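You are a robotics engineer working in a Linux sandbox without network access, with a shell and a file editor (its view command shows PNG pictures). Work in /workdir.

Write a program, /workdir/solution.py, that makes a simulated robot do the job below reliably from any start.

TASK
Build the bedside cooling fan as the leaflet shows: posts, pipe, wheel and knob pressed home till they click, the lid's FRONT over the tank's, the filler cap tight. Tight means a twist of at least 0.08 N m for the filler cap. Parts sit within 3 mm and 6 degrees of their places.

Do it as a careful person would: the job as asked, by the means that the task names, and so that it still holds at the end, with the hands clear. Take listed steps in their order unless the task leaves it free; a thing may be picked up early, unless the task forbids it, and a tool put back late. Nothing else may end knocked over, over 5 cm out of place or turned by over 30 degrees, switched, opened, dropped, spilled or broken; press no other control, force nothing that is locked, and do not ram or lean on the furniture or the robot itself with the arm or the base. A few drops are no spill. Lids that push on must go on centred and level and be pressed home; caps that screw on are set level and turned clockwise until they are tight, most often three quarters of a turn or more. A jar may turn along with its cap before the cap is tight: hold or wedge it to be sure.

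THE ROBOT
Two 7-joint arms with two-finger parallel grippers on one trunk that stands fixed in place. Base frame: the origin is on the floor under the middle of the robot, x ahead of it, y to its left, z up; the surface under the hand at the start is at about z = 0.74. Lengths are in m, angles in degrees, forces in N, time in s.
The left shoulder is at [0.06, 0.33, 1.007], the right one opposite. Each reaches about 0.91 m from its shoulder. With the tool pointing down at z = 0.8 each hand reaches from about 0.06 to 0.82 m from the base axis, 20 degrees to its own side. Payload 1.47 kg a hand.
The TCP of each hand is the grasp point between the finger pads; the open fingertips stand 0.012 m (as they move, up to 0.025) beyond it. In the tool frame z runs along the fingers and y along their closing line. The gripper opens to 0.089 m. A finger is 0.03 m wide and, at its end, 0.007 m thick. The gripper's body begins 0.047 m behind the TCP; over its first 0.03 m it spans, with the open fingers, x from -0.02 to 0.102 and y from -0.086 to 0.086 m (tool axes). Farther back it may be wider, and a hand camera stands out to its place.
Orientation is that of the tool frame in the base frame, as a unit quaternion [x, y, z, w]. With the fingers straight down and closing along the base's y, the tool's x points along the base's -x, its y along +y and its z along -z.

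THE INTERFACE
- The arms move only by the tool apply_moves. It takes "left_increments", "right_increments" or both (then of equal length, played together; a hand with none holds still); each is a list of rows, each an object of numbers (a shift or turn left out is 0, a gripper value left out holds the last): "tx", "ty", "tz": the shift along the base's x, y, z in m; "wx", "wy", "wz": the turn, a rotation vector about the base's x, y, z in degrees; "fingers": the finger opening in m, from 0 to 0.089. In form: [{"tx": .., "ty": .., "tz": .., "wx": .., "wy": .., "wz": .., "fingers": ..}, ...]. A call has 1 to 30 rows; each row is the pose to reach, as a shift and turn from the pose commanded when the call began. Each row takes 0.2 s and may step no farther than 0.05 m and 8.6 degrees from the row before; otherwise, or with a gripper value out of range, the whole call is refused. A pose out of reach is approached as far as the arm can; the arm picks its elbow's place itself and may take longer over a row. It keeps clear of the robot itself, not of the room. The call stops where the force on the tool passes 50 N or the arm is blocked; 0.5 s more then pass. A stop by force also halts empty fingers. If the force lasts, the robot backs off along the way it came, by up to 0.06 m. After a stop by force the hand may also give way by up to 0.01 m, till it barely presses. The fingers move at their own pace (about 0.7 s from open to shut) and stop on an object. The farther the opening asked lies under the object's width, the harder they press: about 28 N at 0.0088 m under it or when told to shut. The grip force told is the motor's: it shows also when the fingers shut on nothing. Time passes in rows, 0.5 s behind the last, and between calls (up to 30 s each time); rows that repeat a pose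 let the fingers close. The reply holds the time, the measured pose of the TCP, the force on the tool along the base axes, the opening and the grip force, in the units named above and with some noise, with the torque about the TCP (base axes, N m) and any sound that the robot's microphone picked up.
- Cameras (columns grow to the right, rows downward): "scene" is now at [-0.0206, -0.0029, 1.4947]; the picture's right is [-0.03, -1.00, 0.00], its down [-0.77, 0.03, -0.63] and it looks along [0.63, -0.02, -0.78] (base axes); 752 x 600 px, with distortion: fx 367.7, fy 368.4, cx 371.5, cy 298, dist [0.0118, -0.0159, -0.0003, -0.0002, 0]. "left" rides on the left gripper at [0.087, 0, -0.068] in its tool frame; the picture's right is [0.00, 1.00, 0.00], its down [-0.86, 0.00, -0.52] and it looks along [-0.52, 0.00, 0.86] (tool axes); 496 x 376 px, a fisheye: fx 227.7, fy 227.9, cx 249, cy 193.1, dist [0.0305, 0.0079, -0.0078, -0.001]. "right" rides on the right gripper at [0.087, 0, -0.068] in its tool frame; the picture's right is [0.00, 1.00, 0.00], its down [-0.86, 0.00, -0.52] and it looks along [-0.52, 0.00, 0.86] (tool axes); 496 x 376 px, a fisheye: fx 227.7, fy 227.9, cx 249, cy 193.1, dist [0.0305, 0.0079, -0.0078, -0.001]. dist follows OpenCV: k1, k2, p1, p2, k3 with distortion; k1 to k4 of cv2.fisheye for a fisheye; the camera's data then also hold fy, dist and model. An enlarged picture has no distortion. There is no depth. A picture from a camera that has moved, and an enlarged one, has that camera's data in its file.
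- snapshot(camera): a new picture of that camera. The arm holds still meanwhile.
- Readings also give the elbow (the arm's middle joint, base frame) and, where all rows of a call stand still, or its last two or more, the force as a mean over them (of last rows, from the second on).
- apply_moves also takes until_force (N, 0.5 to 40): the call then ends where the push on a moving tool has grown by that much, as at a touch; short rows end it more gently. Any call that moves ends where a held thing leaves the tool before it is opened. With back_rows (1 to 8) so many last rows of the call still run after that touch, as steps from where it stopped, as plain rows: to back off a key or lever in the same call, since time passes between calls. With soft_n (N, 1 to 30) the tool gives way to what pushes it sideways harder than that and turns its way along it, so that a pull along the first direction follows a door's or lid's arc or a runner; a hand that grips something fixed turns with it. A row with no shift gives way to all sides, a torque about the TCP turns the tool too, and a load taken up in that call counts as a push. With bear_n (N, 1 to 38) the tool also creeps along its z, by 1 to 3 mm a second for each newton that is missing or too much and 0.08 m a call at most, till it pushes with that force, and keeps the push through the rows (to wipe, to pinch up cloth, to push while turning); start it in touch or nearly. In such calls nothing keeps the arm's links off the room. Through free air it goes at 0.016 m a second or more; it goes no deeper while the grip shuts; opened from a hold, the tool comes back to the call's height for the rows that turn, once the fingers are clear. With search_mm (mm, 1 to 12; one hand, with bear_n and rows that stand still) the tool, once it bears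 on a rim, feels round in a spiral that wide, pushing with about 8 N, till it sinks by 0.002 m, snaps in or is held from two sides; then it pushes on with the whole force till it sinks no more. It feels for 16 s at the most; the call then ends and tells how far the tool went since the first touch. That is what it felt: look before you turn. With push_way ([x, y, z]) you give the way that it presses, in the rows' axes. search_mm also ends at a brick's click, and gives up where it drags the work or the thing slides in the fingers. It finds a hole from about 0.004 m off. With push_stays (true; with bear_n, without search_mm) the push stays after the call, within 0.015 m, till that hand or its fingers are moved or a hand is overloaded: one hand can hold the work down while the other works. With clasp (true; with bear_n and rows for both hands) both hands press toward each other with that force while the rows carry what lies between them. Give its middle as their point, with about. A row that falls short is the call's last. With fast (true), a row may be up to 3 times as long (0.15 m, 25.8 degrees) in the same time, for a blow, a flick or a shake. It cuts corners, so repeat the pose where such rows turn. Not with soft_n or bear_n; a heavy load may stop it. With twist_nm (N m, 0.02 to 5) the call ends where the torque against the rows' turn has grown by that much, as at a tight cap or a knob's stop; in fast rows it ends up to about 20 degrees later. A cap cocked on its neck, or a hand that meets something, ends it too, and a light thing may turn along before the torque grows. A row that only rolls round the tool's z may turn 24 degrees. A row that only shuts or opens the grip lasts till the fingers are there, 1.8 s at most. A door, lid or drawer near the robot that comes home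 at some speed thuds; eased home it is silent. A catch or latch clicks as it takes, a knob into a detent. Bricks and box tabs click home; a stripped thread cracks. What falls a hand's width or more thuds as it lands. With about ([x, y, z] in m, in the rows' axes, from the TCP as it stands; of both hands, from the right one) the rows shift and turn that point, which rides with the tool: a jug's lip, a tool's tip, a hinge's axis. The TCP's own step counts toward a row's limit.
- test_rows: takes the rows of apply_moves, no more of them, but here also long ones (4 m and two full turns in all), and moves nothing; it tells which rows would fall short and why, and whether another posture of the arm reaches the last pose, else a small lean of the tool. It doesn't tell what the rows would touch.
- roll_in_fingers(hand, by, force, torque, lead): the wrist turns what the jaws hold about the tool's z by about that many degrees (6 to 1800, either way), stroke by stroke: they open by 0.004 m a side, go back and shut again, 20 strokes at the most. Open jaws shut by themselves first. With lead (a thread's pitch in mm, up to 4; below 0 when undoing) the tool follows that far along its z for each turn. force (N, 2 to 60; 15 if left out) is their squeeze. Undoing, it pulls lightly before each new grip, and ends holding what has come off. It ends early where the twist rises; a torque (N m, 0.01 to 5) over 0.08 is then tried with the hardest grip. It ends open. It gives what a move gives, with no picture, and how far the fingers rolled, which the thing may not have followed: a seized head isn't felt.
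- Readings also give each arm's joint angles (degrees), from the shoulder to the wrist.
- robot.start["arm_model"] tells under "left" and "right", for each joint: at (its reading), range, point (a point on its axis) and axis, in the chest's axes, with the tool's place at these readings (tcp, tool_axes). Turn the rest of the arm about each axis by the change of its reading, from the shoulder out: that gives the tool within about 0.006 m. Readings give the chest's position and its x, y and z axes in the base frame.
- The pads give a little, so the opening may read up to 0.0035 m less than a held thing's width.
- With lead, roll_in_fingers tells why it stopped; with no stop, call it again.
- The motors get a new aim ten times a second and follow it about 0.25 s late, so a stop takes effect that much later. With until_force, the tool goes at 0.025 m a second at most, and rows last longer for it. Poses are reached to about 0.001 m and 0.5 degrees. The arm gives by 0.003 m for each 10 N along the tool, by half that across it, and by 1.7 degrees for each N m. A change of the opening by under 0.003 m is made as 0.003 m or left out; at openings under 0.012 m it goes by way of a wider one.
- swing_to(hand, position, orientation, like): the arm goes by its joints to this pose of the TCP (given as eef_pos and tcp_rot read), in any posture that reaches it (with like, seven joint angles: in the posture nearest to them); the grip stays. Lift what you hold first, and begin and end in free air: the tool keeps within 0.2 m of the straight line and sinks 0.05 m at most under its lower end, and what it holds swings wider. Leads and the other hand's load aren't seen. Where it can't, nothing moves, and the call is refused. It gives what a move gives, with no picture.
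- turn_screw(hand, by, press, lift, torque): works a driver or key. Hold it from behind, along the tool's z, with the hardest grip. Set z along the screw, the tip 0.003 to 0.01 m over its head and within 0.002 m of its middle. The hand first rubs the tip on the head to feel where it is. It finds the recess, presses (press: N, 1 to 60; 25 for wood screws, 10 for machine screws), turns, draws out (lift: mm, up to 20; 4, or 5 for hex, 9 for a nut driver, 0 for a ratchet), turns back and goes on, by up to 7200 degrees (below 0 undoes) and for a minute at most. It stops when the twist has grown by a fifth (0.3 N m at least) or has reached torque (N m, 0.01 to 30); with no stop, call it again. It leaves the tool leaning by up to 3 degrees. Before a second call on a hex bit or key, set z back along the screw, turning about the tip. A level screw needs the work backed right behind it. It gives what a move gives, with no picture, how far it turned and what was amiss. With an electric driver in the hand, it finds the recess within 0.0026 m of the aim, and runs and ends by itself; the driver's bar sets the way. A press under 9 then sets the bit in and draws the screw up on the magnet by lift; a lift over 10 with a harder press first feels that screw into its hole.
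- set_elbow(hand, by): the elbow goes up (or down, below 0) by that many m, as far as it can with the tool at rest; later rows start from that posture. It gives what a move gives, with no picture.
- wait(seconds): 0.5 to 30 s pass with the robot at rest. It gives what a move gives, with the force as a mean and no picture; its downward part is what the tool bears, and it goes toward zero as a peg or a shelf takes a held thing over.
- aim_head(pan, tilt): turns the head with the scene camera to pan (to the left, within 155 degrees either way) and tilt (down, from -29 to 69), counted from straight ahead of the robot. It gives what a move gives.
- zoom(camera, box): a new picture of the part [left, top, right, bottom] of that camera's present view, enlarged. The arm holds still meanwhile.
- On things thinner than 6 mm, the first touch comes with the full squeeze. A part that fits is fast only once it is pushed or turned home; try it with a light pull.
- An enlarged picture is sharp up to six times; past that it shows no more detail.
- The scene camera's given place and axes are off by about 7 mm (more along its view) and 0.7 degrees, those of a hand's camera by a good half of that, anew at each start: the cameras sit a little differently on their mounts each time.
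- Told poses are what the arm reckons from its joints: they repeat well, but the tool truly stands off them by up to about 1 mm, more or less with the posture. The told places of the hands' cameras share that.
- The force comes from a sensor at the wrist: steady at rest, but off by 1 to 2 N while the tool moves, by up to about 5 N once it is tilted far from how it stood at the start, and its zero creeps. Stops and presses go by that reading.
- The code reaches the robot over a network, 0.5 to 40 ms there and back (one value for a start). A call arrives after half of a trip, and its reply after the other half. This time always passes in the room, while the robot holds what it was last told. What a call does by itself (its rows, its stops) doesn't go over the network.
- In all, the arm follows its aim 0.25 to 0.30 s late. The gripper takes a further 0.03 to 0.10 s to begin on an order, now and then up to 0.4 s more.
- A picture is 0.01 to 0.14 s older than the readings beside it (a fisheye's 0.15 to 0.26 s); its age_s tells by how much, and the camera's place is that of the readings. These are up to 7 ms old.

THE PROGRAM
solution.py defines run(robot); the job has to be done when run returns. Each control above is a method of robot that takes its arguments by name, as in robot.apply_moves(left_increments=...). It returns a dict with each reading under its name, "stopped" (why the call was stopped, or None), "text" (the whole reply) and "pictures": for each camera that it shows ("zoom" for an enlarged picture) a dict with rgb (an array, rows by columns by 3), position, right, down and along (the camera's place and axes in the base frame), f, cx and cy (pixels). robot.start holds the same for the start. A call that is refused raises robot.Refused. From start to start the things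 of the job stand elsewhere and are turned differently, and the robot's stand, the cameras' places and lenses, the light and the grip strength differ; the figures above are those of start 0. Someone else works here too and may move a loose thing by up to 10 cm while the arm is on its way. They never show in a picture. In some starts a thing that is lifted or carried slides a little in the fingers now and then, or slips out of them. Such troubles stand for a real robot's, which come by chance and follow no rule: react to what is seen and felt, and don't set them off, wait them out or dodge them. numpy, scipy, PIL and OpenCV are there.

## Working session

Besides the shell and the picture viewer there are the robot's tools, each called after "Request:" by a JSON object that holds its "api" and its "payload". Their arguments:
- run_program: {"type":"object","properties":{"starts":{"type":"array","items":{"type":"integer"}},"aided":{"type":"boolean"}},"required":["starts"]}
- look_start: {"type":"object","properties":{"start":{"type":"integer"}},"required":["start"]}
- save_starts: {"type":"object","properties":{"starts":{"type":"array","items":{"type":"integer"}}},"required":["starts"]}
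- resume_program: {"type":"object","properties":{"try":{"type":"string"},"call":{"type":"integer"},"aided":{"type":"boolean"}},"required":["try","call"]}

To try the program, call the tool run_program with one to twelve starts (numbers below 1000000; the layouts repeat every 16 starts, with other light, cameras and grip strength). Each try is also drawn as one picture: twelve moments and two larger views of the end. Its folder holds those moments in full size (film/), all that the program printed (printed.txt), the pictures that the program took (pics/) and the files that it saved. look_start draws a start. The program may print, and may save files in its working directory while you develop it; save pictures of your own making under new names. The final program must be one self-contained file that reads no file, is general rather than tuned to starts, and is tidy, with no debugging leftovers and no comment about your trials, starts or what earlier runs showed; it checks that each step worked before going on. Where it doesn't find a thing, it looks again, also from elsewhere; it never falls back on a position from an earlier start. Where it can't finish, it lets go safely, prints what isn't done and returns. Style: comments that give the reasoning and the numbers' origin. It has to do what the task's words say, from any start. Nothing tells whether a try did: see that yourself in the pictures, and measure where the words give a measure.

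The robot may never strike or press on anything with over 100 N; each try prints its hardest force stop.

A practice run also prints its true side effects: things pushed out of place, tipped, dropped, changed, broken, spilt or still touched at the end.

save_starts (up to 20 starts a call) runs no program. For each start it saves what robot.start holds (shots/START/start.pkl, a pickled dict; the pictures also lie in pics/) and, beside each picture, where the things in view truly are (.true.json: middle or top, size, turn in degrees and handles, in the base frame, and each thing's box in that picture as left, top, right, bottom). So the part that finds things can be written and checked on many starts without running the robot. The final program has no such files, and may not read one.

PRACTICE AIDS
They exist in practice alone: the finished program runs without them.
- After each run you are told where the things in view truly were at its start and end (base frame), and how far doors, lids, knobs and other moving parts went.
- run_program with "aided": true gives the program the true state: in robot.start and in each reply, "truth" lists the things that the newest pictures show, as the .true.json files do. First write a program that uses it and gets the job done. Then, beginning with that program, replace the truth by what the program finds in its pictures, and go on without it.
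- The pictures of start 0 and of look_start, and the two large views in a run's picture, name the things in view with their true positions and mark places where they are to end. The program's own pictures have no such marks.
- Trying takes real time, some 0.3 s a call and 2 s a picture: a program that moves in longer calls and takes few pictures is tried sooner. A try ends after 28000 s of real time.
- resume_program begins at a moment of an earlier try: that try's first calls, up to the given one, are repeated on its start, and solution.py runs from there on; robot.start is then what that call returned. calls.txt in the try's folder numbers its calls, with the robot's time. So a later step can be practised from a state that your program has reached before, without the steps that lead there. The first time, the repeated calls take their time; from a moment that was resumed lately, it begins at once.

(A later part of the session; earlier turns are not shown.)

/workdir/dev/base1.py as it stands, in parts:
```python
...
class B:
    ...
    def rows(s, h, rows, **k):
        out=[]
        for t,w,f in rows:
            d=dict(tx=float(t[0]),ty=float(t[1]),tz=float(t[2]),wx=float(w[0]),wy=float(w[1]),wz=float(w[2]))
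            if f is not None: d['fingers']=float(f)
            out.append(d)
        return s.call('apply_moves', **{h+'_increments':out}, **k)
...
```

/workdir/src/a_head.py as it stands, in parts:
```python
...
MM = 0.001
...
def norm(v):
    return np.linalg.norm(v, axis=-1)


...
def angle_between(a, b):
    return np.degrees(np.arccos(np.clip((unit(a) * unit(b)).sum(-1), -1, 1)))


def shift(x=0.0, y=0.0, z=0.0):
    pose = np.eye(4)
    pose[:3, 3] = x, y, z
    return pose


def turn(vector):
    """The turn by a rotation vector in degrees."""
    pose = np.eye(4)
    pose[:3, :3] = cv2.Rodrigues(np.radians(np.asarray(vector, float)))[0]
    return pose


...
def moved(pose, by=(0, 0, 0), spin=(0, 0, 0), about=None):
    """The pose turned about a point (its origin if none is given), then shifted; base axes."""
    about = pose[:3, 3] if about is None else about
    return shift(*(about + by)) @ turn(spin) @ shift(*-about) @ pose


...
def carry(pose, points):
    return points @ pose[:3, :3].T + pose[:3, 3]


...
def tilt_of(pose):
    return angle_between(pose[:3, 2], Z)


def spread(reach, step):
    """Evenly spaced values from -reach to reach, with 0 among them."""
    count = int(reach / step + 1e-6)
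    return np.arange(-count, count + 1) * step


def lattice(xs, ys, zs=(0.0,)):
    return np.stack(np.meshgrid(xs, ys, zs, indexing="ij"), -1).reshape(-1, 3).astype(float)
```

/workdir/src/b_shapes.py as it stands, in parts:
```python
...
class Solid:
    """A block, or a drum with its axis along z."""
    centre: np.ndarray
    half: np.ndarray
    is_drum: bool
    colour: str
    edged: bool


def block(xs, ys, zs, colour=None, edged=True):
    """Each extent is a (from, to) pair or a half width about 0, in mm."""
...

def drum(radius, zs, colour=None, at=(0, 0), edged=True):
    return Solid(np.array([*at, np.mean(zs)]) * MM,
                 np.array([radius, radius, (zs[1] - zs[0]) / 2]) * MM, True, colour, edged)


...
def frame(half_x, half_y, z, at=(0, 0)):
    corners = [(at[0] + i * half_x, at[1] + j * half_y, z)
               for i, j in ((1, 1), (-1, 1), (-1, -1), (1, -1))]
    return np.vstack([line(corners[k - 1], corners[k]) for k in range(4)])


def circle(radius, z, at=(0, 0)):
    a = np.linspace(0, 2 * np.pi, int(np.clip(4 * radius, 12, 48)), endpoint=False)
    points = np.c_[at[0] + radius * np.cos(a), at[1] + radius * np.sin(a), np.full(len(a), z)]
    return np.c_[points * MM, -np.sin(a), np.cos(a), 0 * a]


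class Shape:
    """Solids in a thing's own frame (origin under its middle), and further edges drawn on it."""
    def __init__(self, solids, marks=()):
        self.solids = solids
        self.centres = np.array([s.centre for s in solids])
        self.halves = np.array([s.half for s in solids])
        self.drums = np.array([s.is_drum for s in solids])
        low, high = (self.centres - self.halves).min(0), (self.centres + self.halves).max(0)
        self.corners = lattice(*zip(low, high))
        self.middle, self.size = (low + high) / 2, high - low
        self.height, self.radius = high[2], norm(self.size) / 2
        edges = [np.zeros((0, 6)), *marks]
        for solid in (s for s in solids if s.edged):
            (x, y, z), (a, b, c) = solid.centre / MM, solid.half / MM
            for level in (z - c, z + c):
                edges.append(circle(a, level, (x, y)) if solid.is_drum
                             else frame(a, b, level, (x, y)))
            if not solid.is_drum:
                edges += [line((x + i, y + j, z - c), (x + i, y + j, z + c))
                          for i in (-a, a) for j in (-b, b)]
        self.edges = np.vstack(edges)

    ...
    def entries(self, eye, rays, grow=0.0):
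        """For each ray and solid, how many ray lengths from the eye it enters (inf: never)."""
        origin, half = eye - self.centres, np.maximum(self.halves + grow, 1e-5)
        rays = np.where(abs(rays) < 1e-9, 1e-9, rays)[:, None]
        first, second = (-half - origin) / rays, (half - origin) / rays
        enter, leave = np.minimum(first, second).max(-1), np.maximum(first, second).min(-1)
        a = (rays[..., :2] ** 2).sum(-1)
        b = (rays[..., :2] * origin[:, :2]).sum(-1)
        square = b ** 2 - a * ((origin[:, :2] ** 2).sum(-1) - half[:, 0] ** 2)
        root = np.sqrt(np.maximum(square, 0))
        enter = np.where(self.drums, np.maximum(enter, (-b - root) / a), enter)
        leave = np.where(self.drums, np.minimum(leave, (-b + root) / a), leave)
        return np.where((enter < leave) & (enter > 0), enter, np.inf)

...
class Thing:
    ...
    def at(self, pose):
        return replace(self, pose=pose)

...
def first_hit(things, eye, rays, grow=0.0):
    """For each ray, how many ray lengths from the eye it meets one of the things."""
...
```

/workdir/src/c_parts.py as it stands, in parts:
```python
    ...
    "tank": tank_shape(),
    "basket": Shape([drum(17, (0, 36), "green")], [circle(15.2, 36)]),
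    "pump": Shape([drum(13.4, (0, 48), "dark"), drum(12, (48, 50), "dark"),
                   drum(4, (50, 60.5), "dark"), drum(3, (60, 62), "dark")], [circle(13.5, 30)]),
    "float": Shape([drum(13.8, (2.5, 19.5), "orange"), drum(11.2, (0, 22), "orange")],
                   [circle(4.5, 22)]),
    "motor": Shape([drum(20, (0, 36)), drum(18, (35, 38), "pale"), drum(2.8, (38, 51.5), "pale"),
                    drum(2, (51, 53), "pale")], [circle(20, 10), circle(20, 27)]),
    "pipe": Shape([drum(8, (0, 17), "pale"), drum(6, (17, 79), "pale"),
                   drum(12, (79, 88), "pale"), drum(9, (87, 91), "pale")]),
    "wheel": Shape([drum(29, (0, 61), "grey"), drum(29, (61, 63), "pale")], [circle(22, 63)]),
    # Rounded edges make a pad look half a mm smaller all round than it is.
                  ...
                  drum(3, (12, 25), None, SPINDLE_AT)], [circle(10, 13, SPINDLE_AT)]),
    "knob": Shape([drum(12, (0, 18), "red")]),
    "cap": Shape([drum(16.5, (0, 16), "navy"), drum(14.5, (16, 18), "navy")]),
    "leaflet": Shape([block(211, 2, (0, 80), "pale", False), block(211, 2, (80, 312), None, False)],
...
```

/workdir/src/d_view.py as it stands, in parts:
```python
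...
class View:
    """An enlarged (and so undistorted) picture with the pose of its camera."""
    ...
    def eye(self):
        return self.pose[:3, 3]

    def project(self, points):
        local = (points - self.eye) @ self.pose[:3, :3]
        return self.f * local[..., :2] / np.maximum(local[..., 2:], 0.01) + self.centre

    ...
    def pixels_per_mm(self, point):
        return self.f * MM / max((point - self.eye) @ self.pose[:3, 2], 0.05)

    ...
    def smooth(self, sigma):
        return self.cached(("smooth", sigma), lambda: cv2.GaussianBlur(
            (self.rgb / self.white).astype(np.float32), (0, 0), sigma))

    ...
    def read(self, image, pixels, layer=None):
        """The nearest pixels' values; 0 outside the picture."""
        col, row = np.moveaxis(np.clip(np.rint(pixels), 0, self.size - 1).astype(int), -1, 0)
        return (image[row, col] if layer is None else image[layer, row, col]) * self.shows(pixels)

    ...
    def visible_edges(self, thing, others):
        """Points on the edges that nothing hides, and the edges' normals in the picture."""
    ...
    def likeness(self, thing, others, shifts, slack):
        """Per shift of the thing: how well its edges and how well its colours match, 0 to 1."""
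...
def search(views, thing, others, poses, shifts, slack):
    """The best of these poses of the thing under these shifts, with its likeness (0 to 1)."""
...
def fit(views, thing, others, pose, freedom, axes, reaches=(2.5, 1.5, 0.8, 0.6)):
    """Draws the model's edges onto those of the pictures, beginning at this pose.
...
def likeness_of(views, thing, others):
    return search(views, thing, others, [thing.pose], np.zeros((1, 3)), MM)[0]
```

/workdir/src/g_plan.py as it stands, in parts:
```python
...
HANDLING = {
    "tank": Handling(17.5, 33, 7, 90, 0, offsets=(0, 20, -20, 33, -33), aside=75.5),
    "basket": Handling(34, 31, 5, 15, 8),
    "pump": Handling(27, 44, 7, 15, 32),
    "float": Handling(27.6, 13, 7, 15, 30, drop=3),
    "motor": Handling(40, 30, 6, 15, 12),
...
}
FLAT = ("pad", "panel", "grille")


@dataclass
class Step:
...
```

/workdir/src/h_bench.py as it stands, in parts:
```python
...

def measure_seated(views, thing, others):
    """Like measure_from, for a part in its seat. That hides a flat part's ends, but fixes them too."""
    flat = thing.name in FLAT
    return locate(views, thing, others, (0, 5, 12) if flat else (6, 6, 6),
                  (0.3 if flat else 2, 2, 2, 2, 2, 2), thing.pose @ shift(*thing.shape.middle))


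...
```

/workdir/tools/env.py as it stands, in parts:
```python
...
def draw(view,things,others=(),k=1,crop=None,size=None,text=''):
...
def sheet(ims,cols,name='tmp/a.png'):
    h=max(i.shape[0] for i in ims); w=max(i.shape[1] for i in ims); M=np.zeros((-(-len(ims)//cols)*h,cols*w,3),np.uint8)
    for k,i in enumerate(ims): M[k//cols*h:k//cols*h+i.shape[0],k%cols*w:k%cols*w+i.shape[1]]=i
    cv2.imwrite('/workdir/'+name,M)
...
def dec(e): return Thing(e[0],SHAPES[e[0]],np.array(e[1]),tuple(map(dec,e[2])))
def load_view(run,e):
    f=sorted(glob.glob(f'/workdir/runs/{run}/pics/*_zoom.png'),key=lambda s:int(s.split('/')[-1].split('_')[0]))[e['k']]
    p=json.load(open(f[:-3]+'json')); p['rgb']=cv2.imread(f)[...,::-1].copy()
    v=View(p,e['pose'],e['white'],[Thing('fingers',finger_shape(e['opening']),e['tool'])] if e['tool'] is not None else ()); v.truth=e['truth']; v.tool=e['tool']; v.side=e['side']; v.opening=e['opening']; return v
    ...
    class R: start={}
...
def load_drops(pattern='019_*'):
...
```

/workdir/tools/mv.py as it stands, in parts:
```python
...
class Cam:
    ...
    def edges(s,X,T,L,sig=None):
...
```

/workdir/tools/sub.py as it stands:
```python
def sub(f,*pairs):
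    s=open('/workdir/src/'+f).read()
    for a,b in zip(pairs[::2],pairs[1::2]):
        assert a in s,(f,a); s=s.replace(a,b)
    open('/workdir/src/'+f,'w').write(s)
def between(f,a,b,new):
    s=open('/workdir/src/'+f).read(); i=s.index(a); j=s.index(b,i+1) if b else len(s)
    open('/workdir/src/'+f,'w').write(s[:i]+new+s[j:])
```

View /workdir/tmp/a.png

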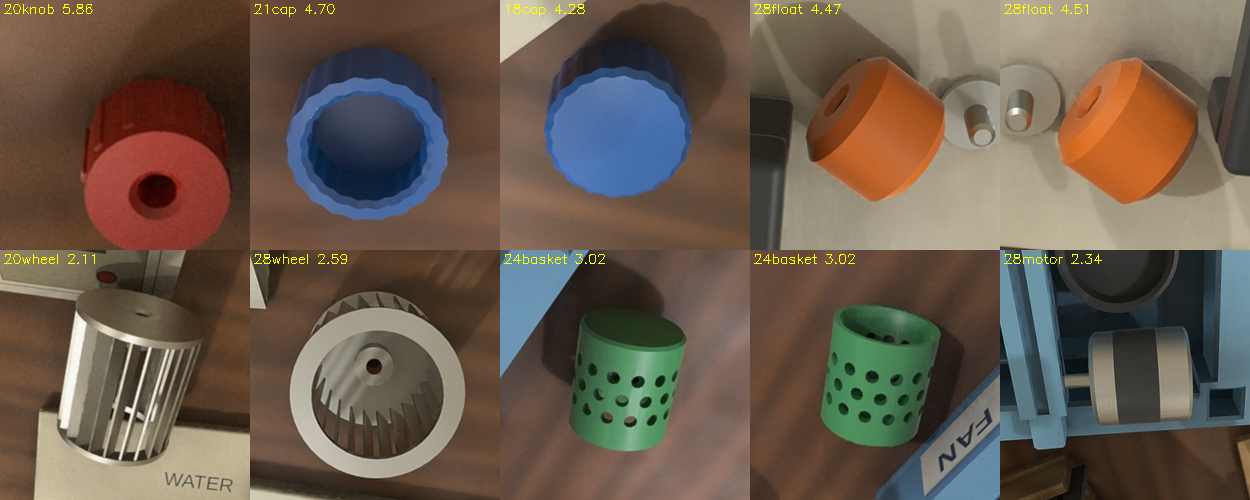

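```bash
cd /workdir && cp -r src src_018 && cat > /tmp/e.py <<'EOF'
import sys; sys.path.insert(0,'tools')
from sub import *
sub('b_shapes.py',
'''    """A block, or a drum with its axis along z."""''','''    """A block, or a drum with its axis along z, which may have a bore of some radius."""''',
'''    edged: bool

''','''    edged: bool
    bore: float = 0

''',
'''def drum(radius, zs, colour=None, at=(0, 0), edged=True):
    return Solid(np.array([*at, np.mean(zs)]) * MM,
                 np.array([radius, radius, (zs[1] - zs[0]) / 2]) * MM, True, colour, edged)
''','''def drum(radius, zs, colour=None, at=(0, 0), edged=True, bore=0):
    half = np.array([radius, radius, (zs[1] - zs[0]) / 2])
    return Solid(np.array([*at, np.mean(zs)]) * MM, half * MM, True, colour, edged, bore * MM)
''',
'''        self.drums = np.array([s.is_drum for s in solids])
''','''        self.drums = np.array([s.is_drum for s in solids])
        self.bores = np.array([s.bore for s in solids])
''',
'''                             else frame(a, b, level, (x, y)))
''','''                             else frame(a, b, level, (x, y)))
                if solid.bore:
                    edges.append(circle(solid.bore / MM, level, (x, y)))
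''',
'''        square = b ** 2 - a * ((origin[:, :2] ** 2).sum(-1) - half[:, 0] ** 2)
        root = np.sqrt(np.maximum(square, 0))
        enter = np.where(self.drums, np.maximum(enter, (-b - root) / a), enter)
        leave = np.where(self.drums, np.minimum(leave, (-b + root) / a), leave)
''','''
        def crossings(radius):
            root = np.sqrt(np.maximum(b ** 2 - a * ((origin[:, :2] ** 2).sum(-1) - radius ** 2), 0))
            return (-b - root) / a, (-b + root) / a

        first, second = crossings(half[:, 0])
        enter = np.where(self.drums, np.maximum(enter, first), enter)
        leave = np.where(self.drums, np.minimum(leave, second), leave)
        if self.bores.any():
            first, second = crossings((self.bores - grow) * (self.bores > 0))
            enter = np.where((first < enter) & (enter < second), second, enter)
''')
sub('c_parts.py',
'''Shape([drum(17, (0, 36), "green")], [circle(15.2, 36)])''','''Shape([drum(17, (1, 36), "green", bore=15), drum(16, (0, 4), "green")])''',
'''Shape([drum(13.8, (2.5, 19.5), "orange"), drum(11.2, (0, 22), "orange")],
                   [circle(4.5, 22)])''','''Shape([drum(13.8, (2.5, 19.5), "orange"), drum(11.2, (0, 22), "orange")],
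                   [circle(4.5, 0), circle(4.5, 22)])''',
'''Shape([drum(20, (0, 36)), drum(18, (35, 38), "pale"), drum(2.8, (38, 51.5), "pale"),
                    drum(2, (51, 53), "pale")], [circle(20, 10), circle(20, 27)])''','''Shape([drum(20, (1, 36), "grey"), drum(18, (0, 38), "pale"),
                    drum(2.8, (38, 51.5), "pale"), drum(2, (51, 53), "pale")],
                   [circle(20, 10), circle(20, 27)])''',
'''Shape([drum(29, (0, 61), "grey"), drum(29, (61, 63), "pale")], [circle(22, 63)])''','''Shape([drum(29, (2, 61), "grey", bore=22), drum(29, (61, 63), "pale", bore=22),
                    drum(29, (0, 2), "grey", bore=4)])''',
'''Shape([drum(12, (0, 18), "red")])''','''Shape([drum(12, (0, 16), "red", bore=3.2), drum(10, (12, 18), "red")], [circle(4.5, 0)])''',
'''Shape([drum(16.5, (0, 16), "navy"), drum(14.5, (16, 18), "navy")])''','''Shape([drum(16.4, (0, 16), "navy", bore=12.5), drum(15, (15, 18), "navy")])''')
sub('h_bench.py','''def measure_seated(''','''def attitudes(thing):
    """Turns about 30 degrees apart that bring the thing into any pose it may have fallen into."""
    rolls = [0] if thing.shape.drums[0] else range(0, HANDLING[thing.name].symmetry, 30)
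    tilts = range(0, {"lid": 31, "float": 91}.get(thing.name, 91 if thing.name in FLAT else 181), 30)
    return [turn(carry(turn(yaw * Z), tilt * X)) @ turn(roll * Z) for tilt in tilts for roll in rolls
            for yaw in np.arange(0, 359, 30 / max(np.sin(np.radians(tilt)), 0.01))]


def measure_fallen(views, thing, others):
    """The thing in whatever pose it has within 30 mm of its place, with its likeness."""
    middle, size = thing.shape.middle, thing.shape.radius
    poses = [shift(*thing.middle) @ attitude @ shift(*-middle) for attitude in attitudes(thing)]
    poses.append(thing.pose)
    # Each round tries smaller turns and shifts of the best poses of the round before.
    for angle, reach, count, keep in ((0, 0.03, 4, 20), (15, 0.008, 2, 12), (8, 0.005, 2, 8),
                                      (4, 0.003, 2, 6), (2, 0.002, 2, 5)):
        shifts = lattice(*[spread(reach, reach / count)] * 3)
        spins = np.unique(angle * np.vstack([np.eye(3), -np.eye(3), np.zeros(3)]), axis=0)
        slack = max(reach / count / 2, size * np.radians(angle) / 3)
        coarse = [view.shrunk(min(3 * MM / slack / view.pixels_per_mm(thing.middle), 1)) for view in views]
        ranked = [search(coarse, thing, others, [moved(pose, spin=spin, about=carry(pose, middle))
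                                                 for spin in spins], shifts, slack) for pose in poses]
        poses = [pose for _, pose in sorted(ranked, key=lambda found: -found[0])[:keep]]
    # A drum has the same outline either way up, so each pose is also tried end for end.
    poses += [pose @ shift(*middle) @ turn(180 * X) @ shift(*-middle) for pose in poses]
    found = []
    for pose in poses:
        pose = fit(views, thing.at(pose), others, pose, (3, 3, 3, 5, 5, 5), shift(*carry(pose, middle)))
        found.append(thing.at(pose))
    return found


def measure_seated(''')
sub('d_view.py','''    def project(self, points):''','''    def shrunk(self, factor):
        rgb = cv2.resize(self.rgb, None, fx=factor, fy=factor, interpolation=cv2.INTER_AREA)
        cx, cy = (self.centre + 0.5) * factor - 0.5
        return View(dict(rgb=rgb, f=self.f * factor, cx=cx, cy=cy), self.pose, self.white, self.in_front)

    def project(self, points):''')
EOF
python3 /tmp/e.py; cat > tools/t18.py <<'EOF'
exec(open('/workdir/tools/env.py').read())
from multiprocessing import Pool
cv2.setNumThreads(1)
names=sys.argv[1].split(',')
D=[r for r in load_drops() if (r['name'] in names or r['tag'] in names) and r['views']]
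def one(r):
    rng=np.random.default_rng(len(r['tag'])+int(r['tag'][:2])); t0=time.time()
    views=[load_view(r['run'],e) for e in r['views']]; others=[dec(o) for o in r['others']]; th=dec(r['lost'])
    th=th.at(shift(*(r['spot']+rng.uniform(-.012,.012,3)-th.middle))@th.pose)
    F=measure_fallen(views,th,others)
    return [f.pose for f in F],time.time()-t0
with Pool(2) as p: R=p.map(one,D,1)
try: old=pickle.load(open('/workdir/tmp/fallen.pkl','rb'))
except Exception: old={}
old.update({r['tag']:x for r,x in zip(D,R)}); pickle.dump(old,open('/workdir/tmp/fallen.pkl','wb'))
EOF
cat > tools/t19.py <<'EOF'
exec(open('/workdir/tools/env.py').read())
names=sys.argv[1].split(','); R=pickle.load(open('/workdir/tmp/fallen.pkl','rb'))
D=[r for r in load_drops() if (r['name'] in names or r['tag'] in names) and r['views']]; D.sort(key=lambda r:r['name'])
ims=[]
for r in D:
    views=[load_view(r['run'],e) for e in r['views']]; others=[dec(o) for o in r['others']]; th=dec(r['lost']); rows=[]
    for pose in R[r['tag']][0]:
        f=th.at(pose); L=np.array([v.likeness(f,others,np.zeros((1,3)),MM/2)[:,0] for v in views]); n=np.array([len(v.visible_edges(f,others)[0]) for v in views])
        rows.append((L.mean(),*L.mean(0),((L[:,0]-0.4)*n).sum(),tilt_of(pose),norm(f.middle-r['spot'])*1e3,f))
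    rows.sort(key=lambda x:-x[0]); b=rows[0]; o=next((x for x in rows if angle_between(x[-1].pose[:3,2],b[-1].pose[:3,2])>30),b)
    print(r['tag'],r['true'][0]['tilt'] if r['true'] else '?','%.0fs'%R[r['tag']][1],' | '.join('e%.2f c%.2f ev%.0f t%.0f d%.1f'%x[1:6] for x in(b,o)))
    ims.append(draw(views[1],[b[-1]],others,crop=1.25,size=200,text=r['tag']))
sheet(ims,8)
EOF
export OMP_NUM_THREADS=1 OPENBLAS_NUM_THREADS=1; N=basket,float,knob,cap,wheel,pump,motor; time python3 tools/t18.py $N; python3 tools/t19.py $N
```

```text
17basket 180 15s e0.72 c0.94 ev150 t180 d0.8 | e0.62 c0.95 ev99 t0 d0.8
20basket 0 17s e0.77 c0.85 ev165 t180 d1.1 | e0.77 c0.84 ev160 t0 d0.5
21basket 180 14s e0.70 c0.90 ev139 t180 d1.0 | e0.59 c0.91 ev88 t0 d0.8
23basket 0 14s e0.73 c0.94 ev151 t0 d0.9 | e0.71 c0.94 ev146 t180 d1.9
24basket 90 17s e0.75 c0.92 ev151 t90 d0.6 | e0.72 c0.91 ev132 t91 d1.4
28basket 0 18s e0.80 c0.91 ev178 t0 d0.7 | e0.78 c0.90 ev176 t180 d1.7
17cap ? 12s e0.65 c0.00 ev15 t60 d40.7 | e0.61 c0.00 ev13 t120 d40.2
18cap ? 15s e0.82 c0.90 ev182 t1 d2.4 | e0.59 c0.90 ev76 t180 d2.8
20cap ? 17s e0.67 c0.94 ev98 t90 d3.6 | e0.62 c0.90 ev92 t94 d3.9
21cap ? 15s e0.83 c0.82 ev174 t180 d2.3 | e0.75 c0.83 ev154 t1 d3.0
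23cap ? 14s e0.55 c0.26 ev59 t70 d5.4 | e0.52 c0.26 ev45 t113 d5.7
24cap ? 15s e0.81 c0.87 ev167 t180 d4.1 | e0.74 c0.87 ev146 t1 d4.3
25cap ? 14s e0.81 c0.84 ev167 t180 d3.5 | e0.76 c0.84 ev157 t2 d3.9
28cap ? 17s e0.81 c0.87 ev181 t0 d2.6 | e0.58 c0.88 ev73 t179 d2.3
17float 0 13s e0.75 c0.97 ev160 t0 d0.7 | e0.75 c0.97 ev160 t180 d0.7
18float 0 12s e0.72 c0.98 ev147 t0 d0.5 | e0.72 c0.98 ev147 t180 d0.5
20float 0 15s e0.73 c0.92 ev143 t1 d0.8 | e0.73 c0.92 ev143 t179 d0.8
21float 90 12s e0.73 c0.97 ev119 t89 d0.9 | e0.73 c0.97 ev119 t91 d0.9
23float 0 13s e0.73 c0.97 ev152 t1 d0.6 | e0.73 c0.97 ev152 t179 d0.6
24float 0 12s e0.77 c0.97 ev171 t1 d0.6 | e0.77 c0.97 ev171 t179 d0.6
28float 90 13s e0.74 c0.86 ev163 t90 d1.9 | e0.74 c0.86 ev163 t90 d1.9
18knob ? 15s e0.41 c0.00 ev7 t85 d30.7 | e0.41 c0.00 ev-4 t95 d30.9
20knob ? 13s e0.70 c0.91 ev72 t179 d8.6 | e0.56 c0.90 ev47 t2 d9.5
21knob ? 13s e0.70 c0.91 ev89 t87 d1.8 | e0.60 c0.90 ev55 t95 d2.4
23knob ? 14s e0.68 c0.86 ev112 t1 d6.6 | e0.59 c0.87 ev68 t178 d6.4
24knob ? 15s e0.60 c0.84 ev78 t10 d2.8 | e0.53 c0.83 ev47 t170 d1.3
25knob ? 14s e0.61 c0.84 ev75 t90 d0.8 | e0.57 c0.85 ev68 t8 d3.1
28knob ? 15s e0.76 c0.90 ev143 t1 d5.0 | e0.63 c0.89 ev82 t179 d3.5
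28motor 90 19s e0.52 c0.83 ev75 t90 d2.3 | e0.56 c0.77 ev95 t90 d12.8
17pump 90 16s e0.58 c0.40 ev92 t108 d59.4 | e0.56 c0.38 ev105 t97 d66.0
18pump 90 16s e0.52 c0.78 ev67 t93 d1.0 | e0.41 c0.73 ev5 t87 d13.1
20pump 90 16s e0.61 c0.80 ev127 t88 d0.9 | e0.46 c0.75 ev38 t88 d12.6
21pump 90 16s e0.64 c0.69 ev130 t91 d0.9 | e0.52 c0.66 ev71 t91 d12.2
23pump 0 18s e0.60 c0.65 ev146 t1 d0.5 | e0.55 c0.64 ev45 t179 d13.8
24pump 0 16s e0.68 c0.89 ev234 t1 d0.6 | e0.60 c0.89 ev79 t179 d14.3
25pump 90 17s e0.58 c0.63 ev96 t91 d0.7 | e0.43 c0.58 ev24 t90 d12.2
20wheel 107 19s e0.63 c0.65 ev142 t106 d1.2 | e0.60 c0.64 ev126 t73 d1.5
23wheel 0 21s e0.77 c0.62 ev387 t0 d1.5 | e0.75 c0.61 ev247 t180 d0.7
24wheel 0 21s e0.77 c0.63 ev393 t0 d2.1 | e0.75 c0.63 ev240 t180 d1.3
25wheel 90 19s e0.64 c0.50 ev152 t87 d1.7 | e0.64 c0.50 ev174 t94 d2.2
28wheel 0 20s e0.81 c0.77 ev430 t0 d3.5 | e0.78 c0.75 ev260 t180 d2.3
real	5m22.604s
user	10m28.822s
sys	0m2.027s
```

```bash
cd /workdir && cat > /tmp/t.py <<'EOF'
exec(open('/workdir/tools/env.py').read())
R=pickle.load(open('/workdir/tmp/fallen.pkl','rb'))
D=[r for r in load_drops() if r['name'] in('basket','cap','knob','wheel') and r['views'] and r['tag'] not in('17cap','23cap','18knob')]; D.sort(key=lambda r:r['name'])
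for r in D:
    views=[load_view(r['run'],e) for e in r['views']]; others=[dec(o) for o in r['others']]; th=dec(r['lost'])
    f=max((th.at(p) for p in R[r['tag']][0]),key=lambda f:likeness_of(views,f,others)); s=f.shape; out=[]
    for z in (0,s.height)[::1 if r['name'] in('cap','knob') else -1]:
        disc=lattice(*[spread(1,0.1)]*2); disc=disc[norm(disc)<1]*0.4*s.size[0]+z*Z; P=carry(f.pose,disc); o=[]
        for v in views:
            a=angle_between(v.eye-P[0],f.pose[:3,2]*(1 if z else -1)); vis=first_hit([*others,*v.in_front],v.eye,P-v.eye,MM)>1
            if a<78 and vis.mean()>0.6:
                b=np.log(v.read(v.smooth(1.0).max(-1),v.project(P[vis]))+0.02); o.append('%.2f(%d)'%(np.ptp(np.quantile(b,(.05,.95))),a))
        out.append(' '.join(o))
    print(r['tag'],'t%.0f'%tilt_of(f.pose),'open:',out[0],'| closed:',out[1])
EOF
python3 /tmp/t.py
```

```text
17basket t180 open:  | closed: 0.21(27) 0.20(31) 0.05(28)
20basket t180 open:  | closed: 1.01(29) 1.01(32) 1.27(29)
21basket t180 open:  | closed: 0.04(26) 0.07(32) 0.11(31)
23basket t179 open:  | closed: 0.98(30) 1.15(30) 1.15(26)
24basket t90 open: 1.00(69) | closed: 0.30(69)
28basket t180 open:  | closed: 1.08(29) 1.00(33) 1.44(30)
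18cap t1 open:  | closed: 0.14(29) 0.08(30) 0.09(28)
20cap t90 open: 1.06(66) | closed: 0.27(65)
21cap t180 open: 0.72(29) 0.74(31) 0.77(25) | closed: 
24cap t180 open: 0.75(29) 0.77(31) 0.76(25) | closed: 
25cap t180 open: 0.91(29) 1.00(31) 0.96(26) | closed: 
28cap t0 open:  | closed: 0.07(26) 0.04(30) 0.06(28)
20knob t179 open: 1.20(34) 1.09(30) | closed: 
21knob t87 open:  | closed: 0.11(66) 0.14(77)
23knob t1 open:  | closed: 0.08(28) 0.10(31) 0.07(29)
24knob t9 open:  | closed: 0.27(19) 0.44(33) 0.47(38)
25knob t90 open:  | closed: 0.15(66)
28knob t1 open:  | closed: 0.03(30) 0.02(31) 0.01(26)
20wheel t106 open:  | closed: 0.48(71)
23wheel t0 open: 1.42(27) 1.47(33) 0.98(28) | closed: 
24wheel t0 open: 1.20(25) 1.37(33) 0.89(29) | closed: 
25wheel t90 open: 1.62(73) | closed: 
28wheel t0 open: 1.05(27) 0.98(21) 0.89(28) | closed: 
```

```bash
cd /workdir && cat > /tmp/e.py <<'EOF'
import sys; sys.path.insert(0,'tools')
from sub import *
between('h_bench.py','def attitudes(','def measure_seated(','''def end_for_end(thing):
    middle = thing.shape.middle
    return thing.at(thing.pose @ shift(*middle) @ turn(180 * X) @ shift(*-middle))


def right_way_round(views, thing, others):
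    """Settles which end is which where the outline doesn't tell."""
    if thing.name not in OPEN_ENDS:
        return end_for_end(thing) if thing.name in REVERSIBLE and tilt_of(thing.pose) > 100 else thing
    disc, votes = lattice(spread(1, 0.1), spread(1, 0.1)), 0
    disc = disc[norm(disc) < 1] * 0.4 * thing.shape.size[0]
    for view, end in itertools.product(views, (-1, 1)):
        points = carry(thing.pose, disc + (end > 0) * thing.shape.height * Z)
        points = points[first_hit([*others, *view.in_front], view.eye, points - view.eye, MM) > 1]
        if len(points) > 0.6 * len(disc) and angle_between(view.eye - points[0], end * thing.pose[:3, 2]) < 78:
            dark, light = np.quantile(view.read(view.smooth(1.0).max(-1), view.project(points)), (0.05, 0.95))
            # The light varies by a factor of 2 to 4 across an open end, and under 1.4 across a closed one.
            votes += end * OPEN_ENDS[thing.name] * np.log((light + 0.02) / (dark + 0.02) / 1.7)
    return end_for_end(thing) if votes < 0 else thing


def attitudes(thing):
    """Turns about 30 degrees apart that give all outlines which the thing may show after a fall."""
    rolls = [0] if thing.shape.drums[0] else range(0, HANDLING[thing.name].symmetry, 30)
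    most = 30 if thing.name == "lid" else 90 if thing.name in (*OPEN_ENDS, *REVERSIBLE) else 180
    return [turn(carry(turn(yaw * Z), tilt * X)) @ turn(roll * Z)
            for tilt in range(0, most + 1, 30) for roll in rolls
            for yaw in np.arange(0, 359, 30 / max(np.sin(np.radians(tilt)), 0.01))]


def measure_fallen(views, thing, others):
    """The thing in whatever pose it has within 30 mm of its place."""
    middle = thing.shape.middle
    poses = [thing.pose] + [shift(*thing.middle) @ attitude @ shift(*-middle) for attitude in attitudes(thing)]
    # Each round tries smaller turns and shifts of the best poses of the round before.
    rounds = [(0, 0.0075, 4, 60), (0, 0.0025, 2, 24)]
    rounds += [(angle, thing.shape.radius * np.radians(angle) / 4, 2, keep)
               for angle, keep in ((15, 12), (8, 8), (4, 6), (2, 6))]
    for angle, step, count, keep in rounds:
        shifts = lattice(*[spread(count * step, step)] * 3)
        spins = np.unique(angle * np.vstack([np.eye(3), -np.eye(3), np.zeros(3)]), axis=0)
        coarse = [view.shrunk(min(4 * MM / step / view.pixels_per_mm(thing.middle), 1)) for view in views]
        ranked = [search(coarse, thing, others, [moved(pose, spin=spin, about=carry(pose, middle))
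                                                 for spin in spins], shifts, 0.7 * step) for pose in poses]
        poses = [pose for _, pose in sorted(ranked, key=lambda found: -found[0])[:keep]]
    found = [thing.at(fit(views, thing.at(pose), others, pose, (3, 3, 3, 5, 5, 5), shift(*carry(pose, middle))))
             for pose in poses]
    return [right_way_round(views, each, others) for each in found]


''')
sub('g_plan.py','''FLAT = ("pad", "panel", "grille")
''','''FLAT = ("pad", "panel", "grille")
REVERSIBLE = (*FLAT, "float")  # both ends are alike
OPEN_ENDS = {"basket": 1, "wheel": 1, "knob": -1, "cap": -1}  # hollow from the top (1) or the foot
''')
EOF
python3 /tmp/e.py; export OMP_NUM_THREADS=1 OPENBLAS_NUM_THREADS=1; N=24knob,25knob,21knob,20basket,20cap,25wheel,20pad,24pad,25pad,28pad,21post,25post,28post,17panel,20panel,21panel,23panel,25panel,17grille,18grille,17lid,18lid,21lid; time python3 tools/t18.py $N; python3 tools/t19.py $N
```

```text
20basket 0 18s e0.77 c0.85 ev159 t0 d0.6 | e0.77 c0.85 ev159 t0 d0.6
20cap ? 17s e0.67 c0.94 ev98 t90 d3.6 | e0.43 c0.78 ev15 t149 d4.4
17grille 98 27s e0.44 c0.69 ev10 t78 d31.2 | e0.44 c0.66 ev10 t83 d36.4
18grille 5 25s e0.53 c0.71 ev29 t4 d0.7 | e0.39 c0.57 ev-2 t84 d7.2
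21knob ? 14s e0.70 c0.91 ev90 t86 d1.8 | e0.59 c0.88 ev55 t18 d1.6
24knob ? 16s e0.60 c0.84 ev79 t9 d2.6 | e0.63 c0.81 ev80 t90 d2.7
25knob ? 14s e0.61 c0.84 ev76 t90 d0.8 | e0.58 c0.85 ev68 t19 d2.7
17lid 22 29s e0.73 c0.78 ev313 t22 d0.9 | e0.73 c0.78 ev313 t22 d0.9
18lid 19 28s e0.77 c0.76 ev343 t19 d0.7 | e0.77 c0.76 ev343 t19 d0.7
21lid 17 29s e0.74 c0.74 ev318 t17 d1.2 | e0.74 c0.74 ev318 t17 d1.2
20pad 90 28s e0.76 c0.88 ev147 t90 d0.9 | e0.76 c0.88 ev147 t90 d0.9
24pad 90 30s e0.68 c0.94 ev133 t91 d1.4 | e0.68 c0.94 ev132 t89 d1.5
25pad 90 34s e0.70 c0.90 ev140 t90 d0.5 | e0.70 c0.89 ev140 t90 d0.5
28pad 0 27s e0.67 c0.93 ev83 t0 d1.1 | e0.67 c0.93 ev83 t0 d1.1
17panel 5 26s e0.67 c0.77 ev60 t5 d0.7 | e0.58 c0.80 ev38 t90 d8.3
20panel 14 21s e0.70 c0.72 ev44 t14 d0.6 | e0.61 c0.73 ev28 t88 d8.9
21panel 14 23s e0.70 c0.63 ev47 t2 d48.6 | e0.66 c0.64 ev41 t90 d44.2
23panel 91 26s e0.74 c0.58 ev70 t88 d27.9 | e0.73 c0.56 ev83 t89 d42.2
25panel 90 25s e0.86 c0.72 ev132 t90 d0.1 | e0.86 c0.72 ev132 t90 d0.1
21post ? 27s e0.68 c0.88 ev116 t90 d4.0 | e0.59 c0.84 ev82 t90 d4.3
25post ? 26s e0.78 c0.93 ev180 t90 d2.6 | e0.77 c0.81 ev175 t90 d17.2
28post ? 27s e0.51 c0.87 ev43 t159 d65.0 | e0.49 c0.78 ev27 t143 d60.5
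25wheel 90 17s e0.67 c0.50 ev165 t88 d0.6 | e0.61 c0.47 ev152 t90 d1.5
real	4m40.937s
user	9m7.567s
sys	0m2.493s
```

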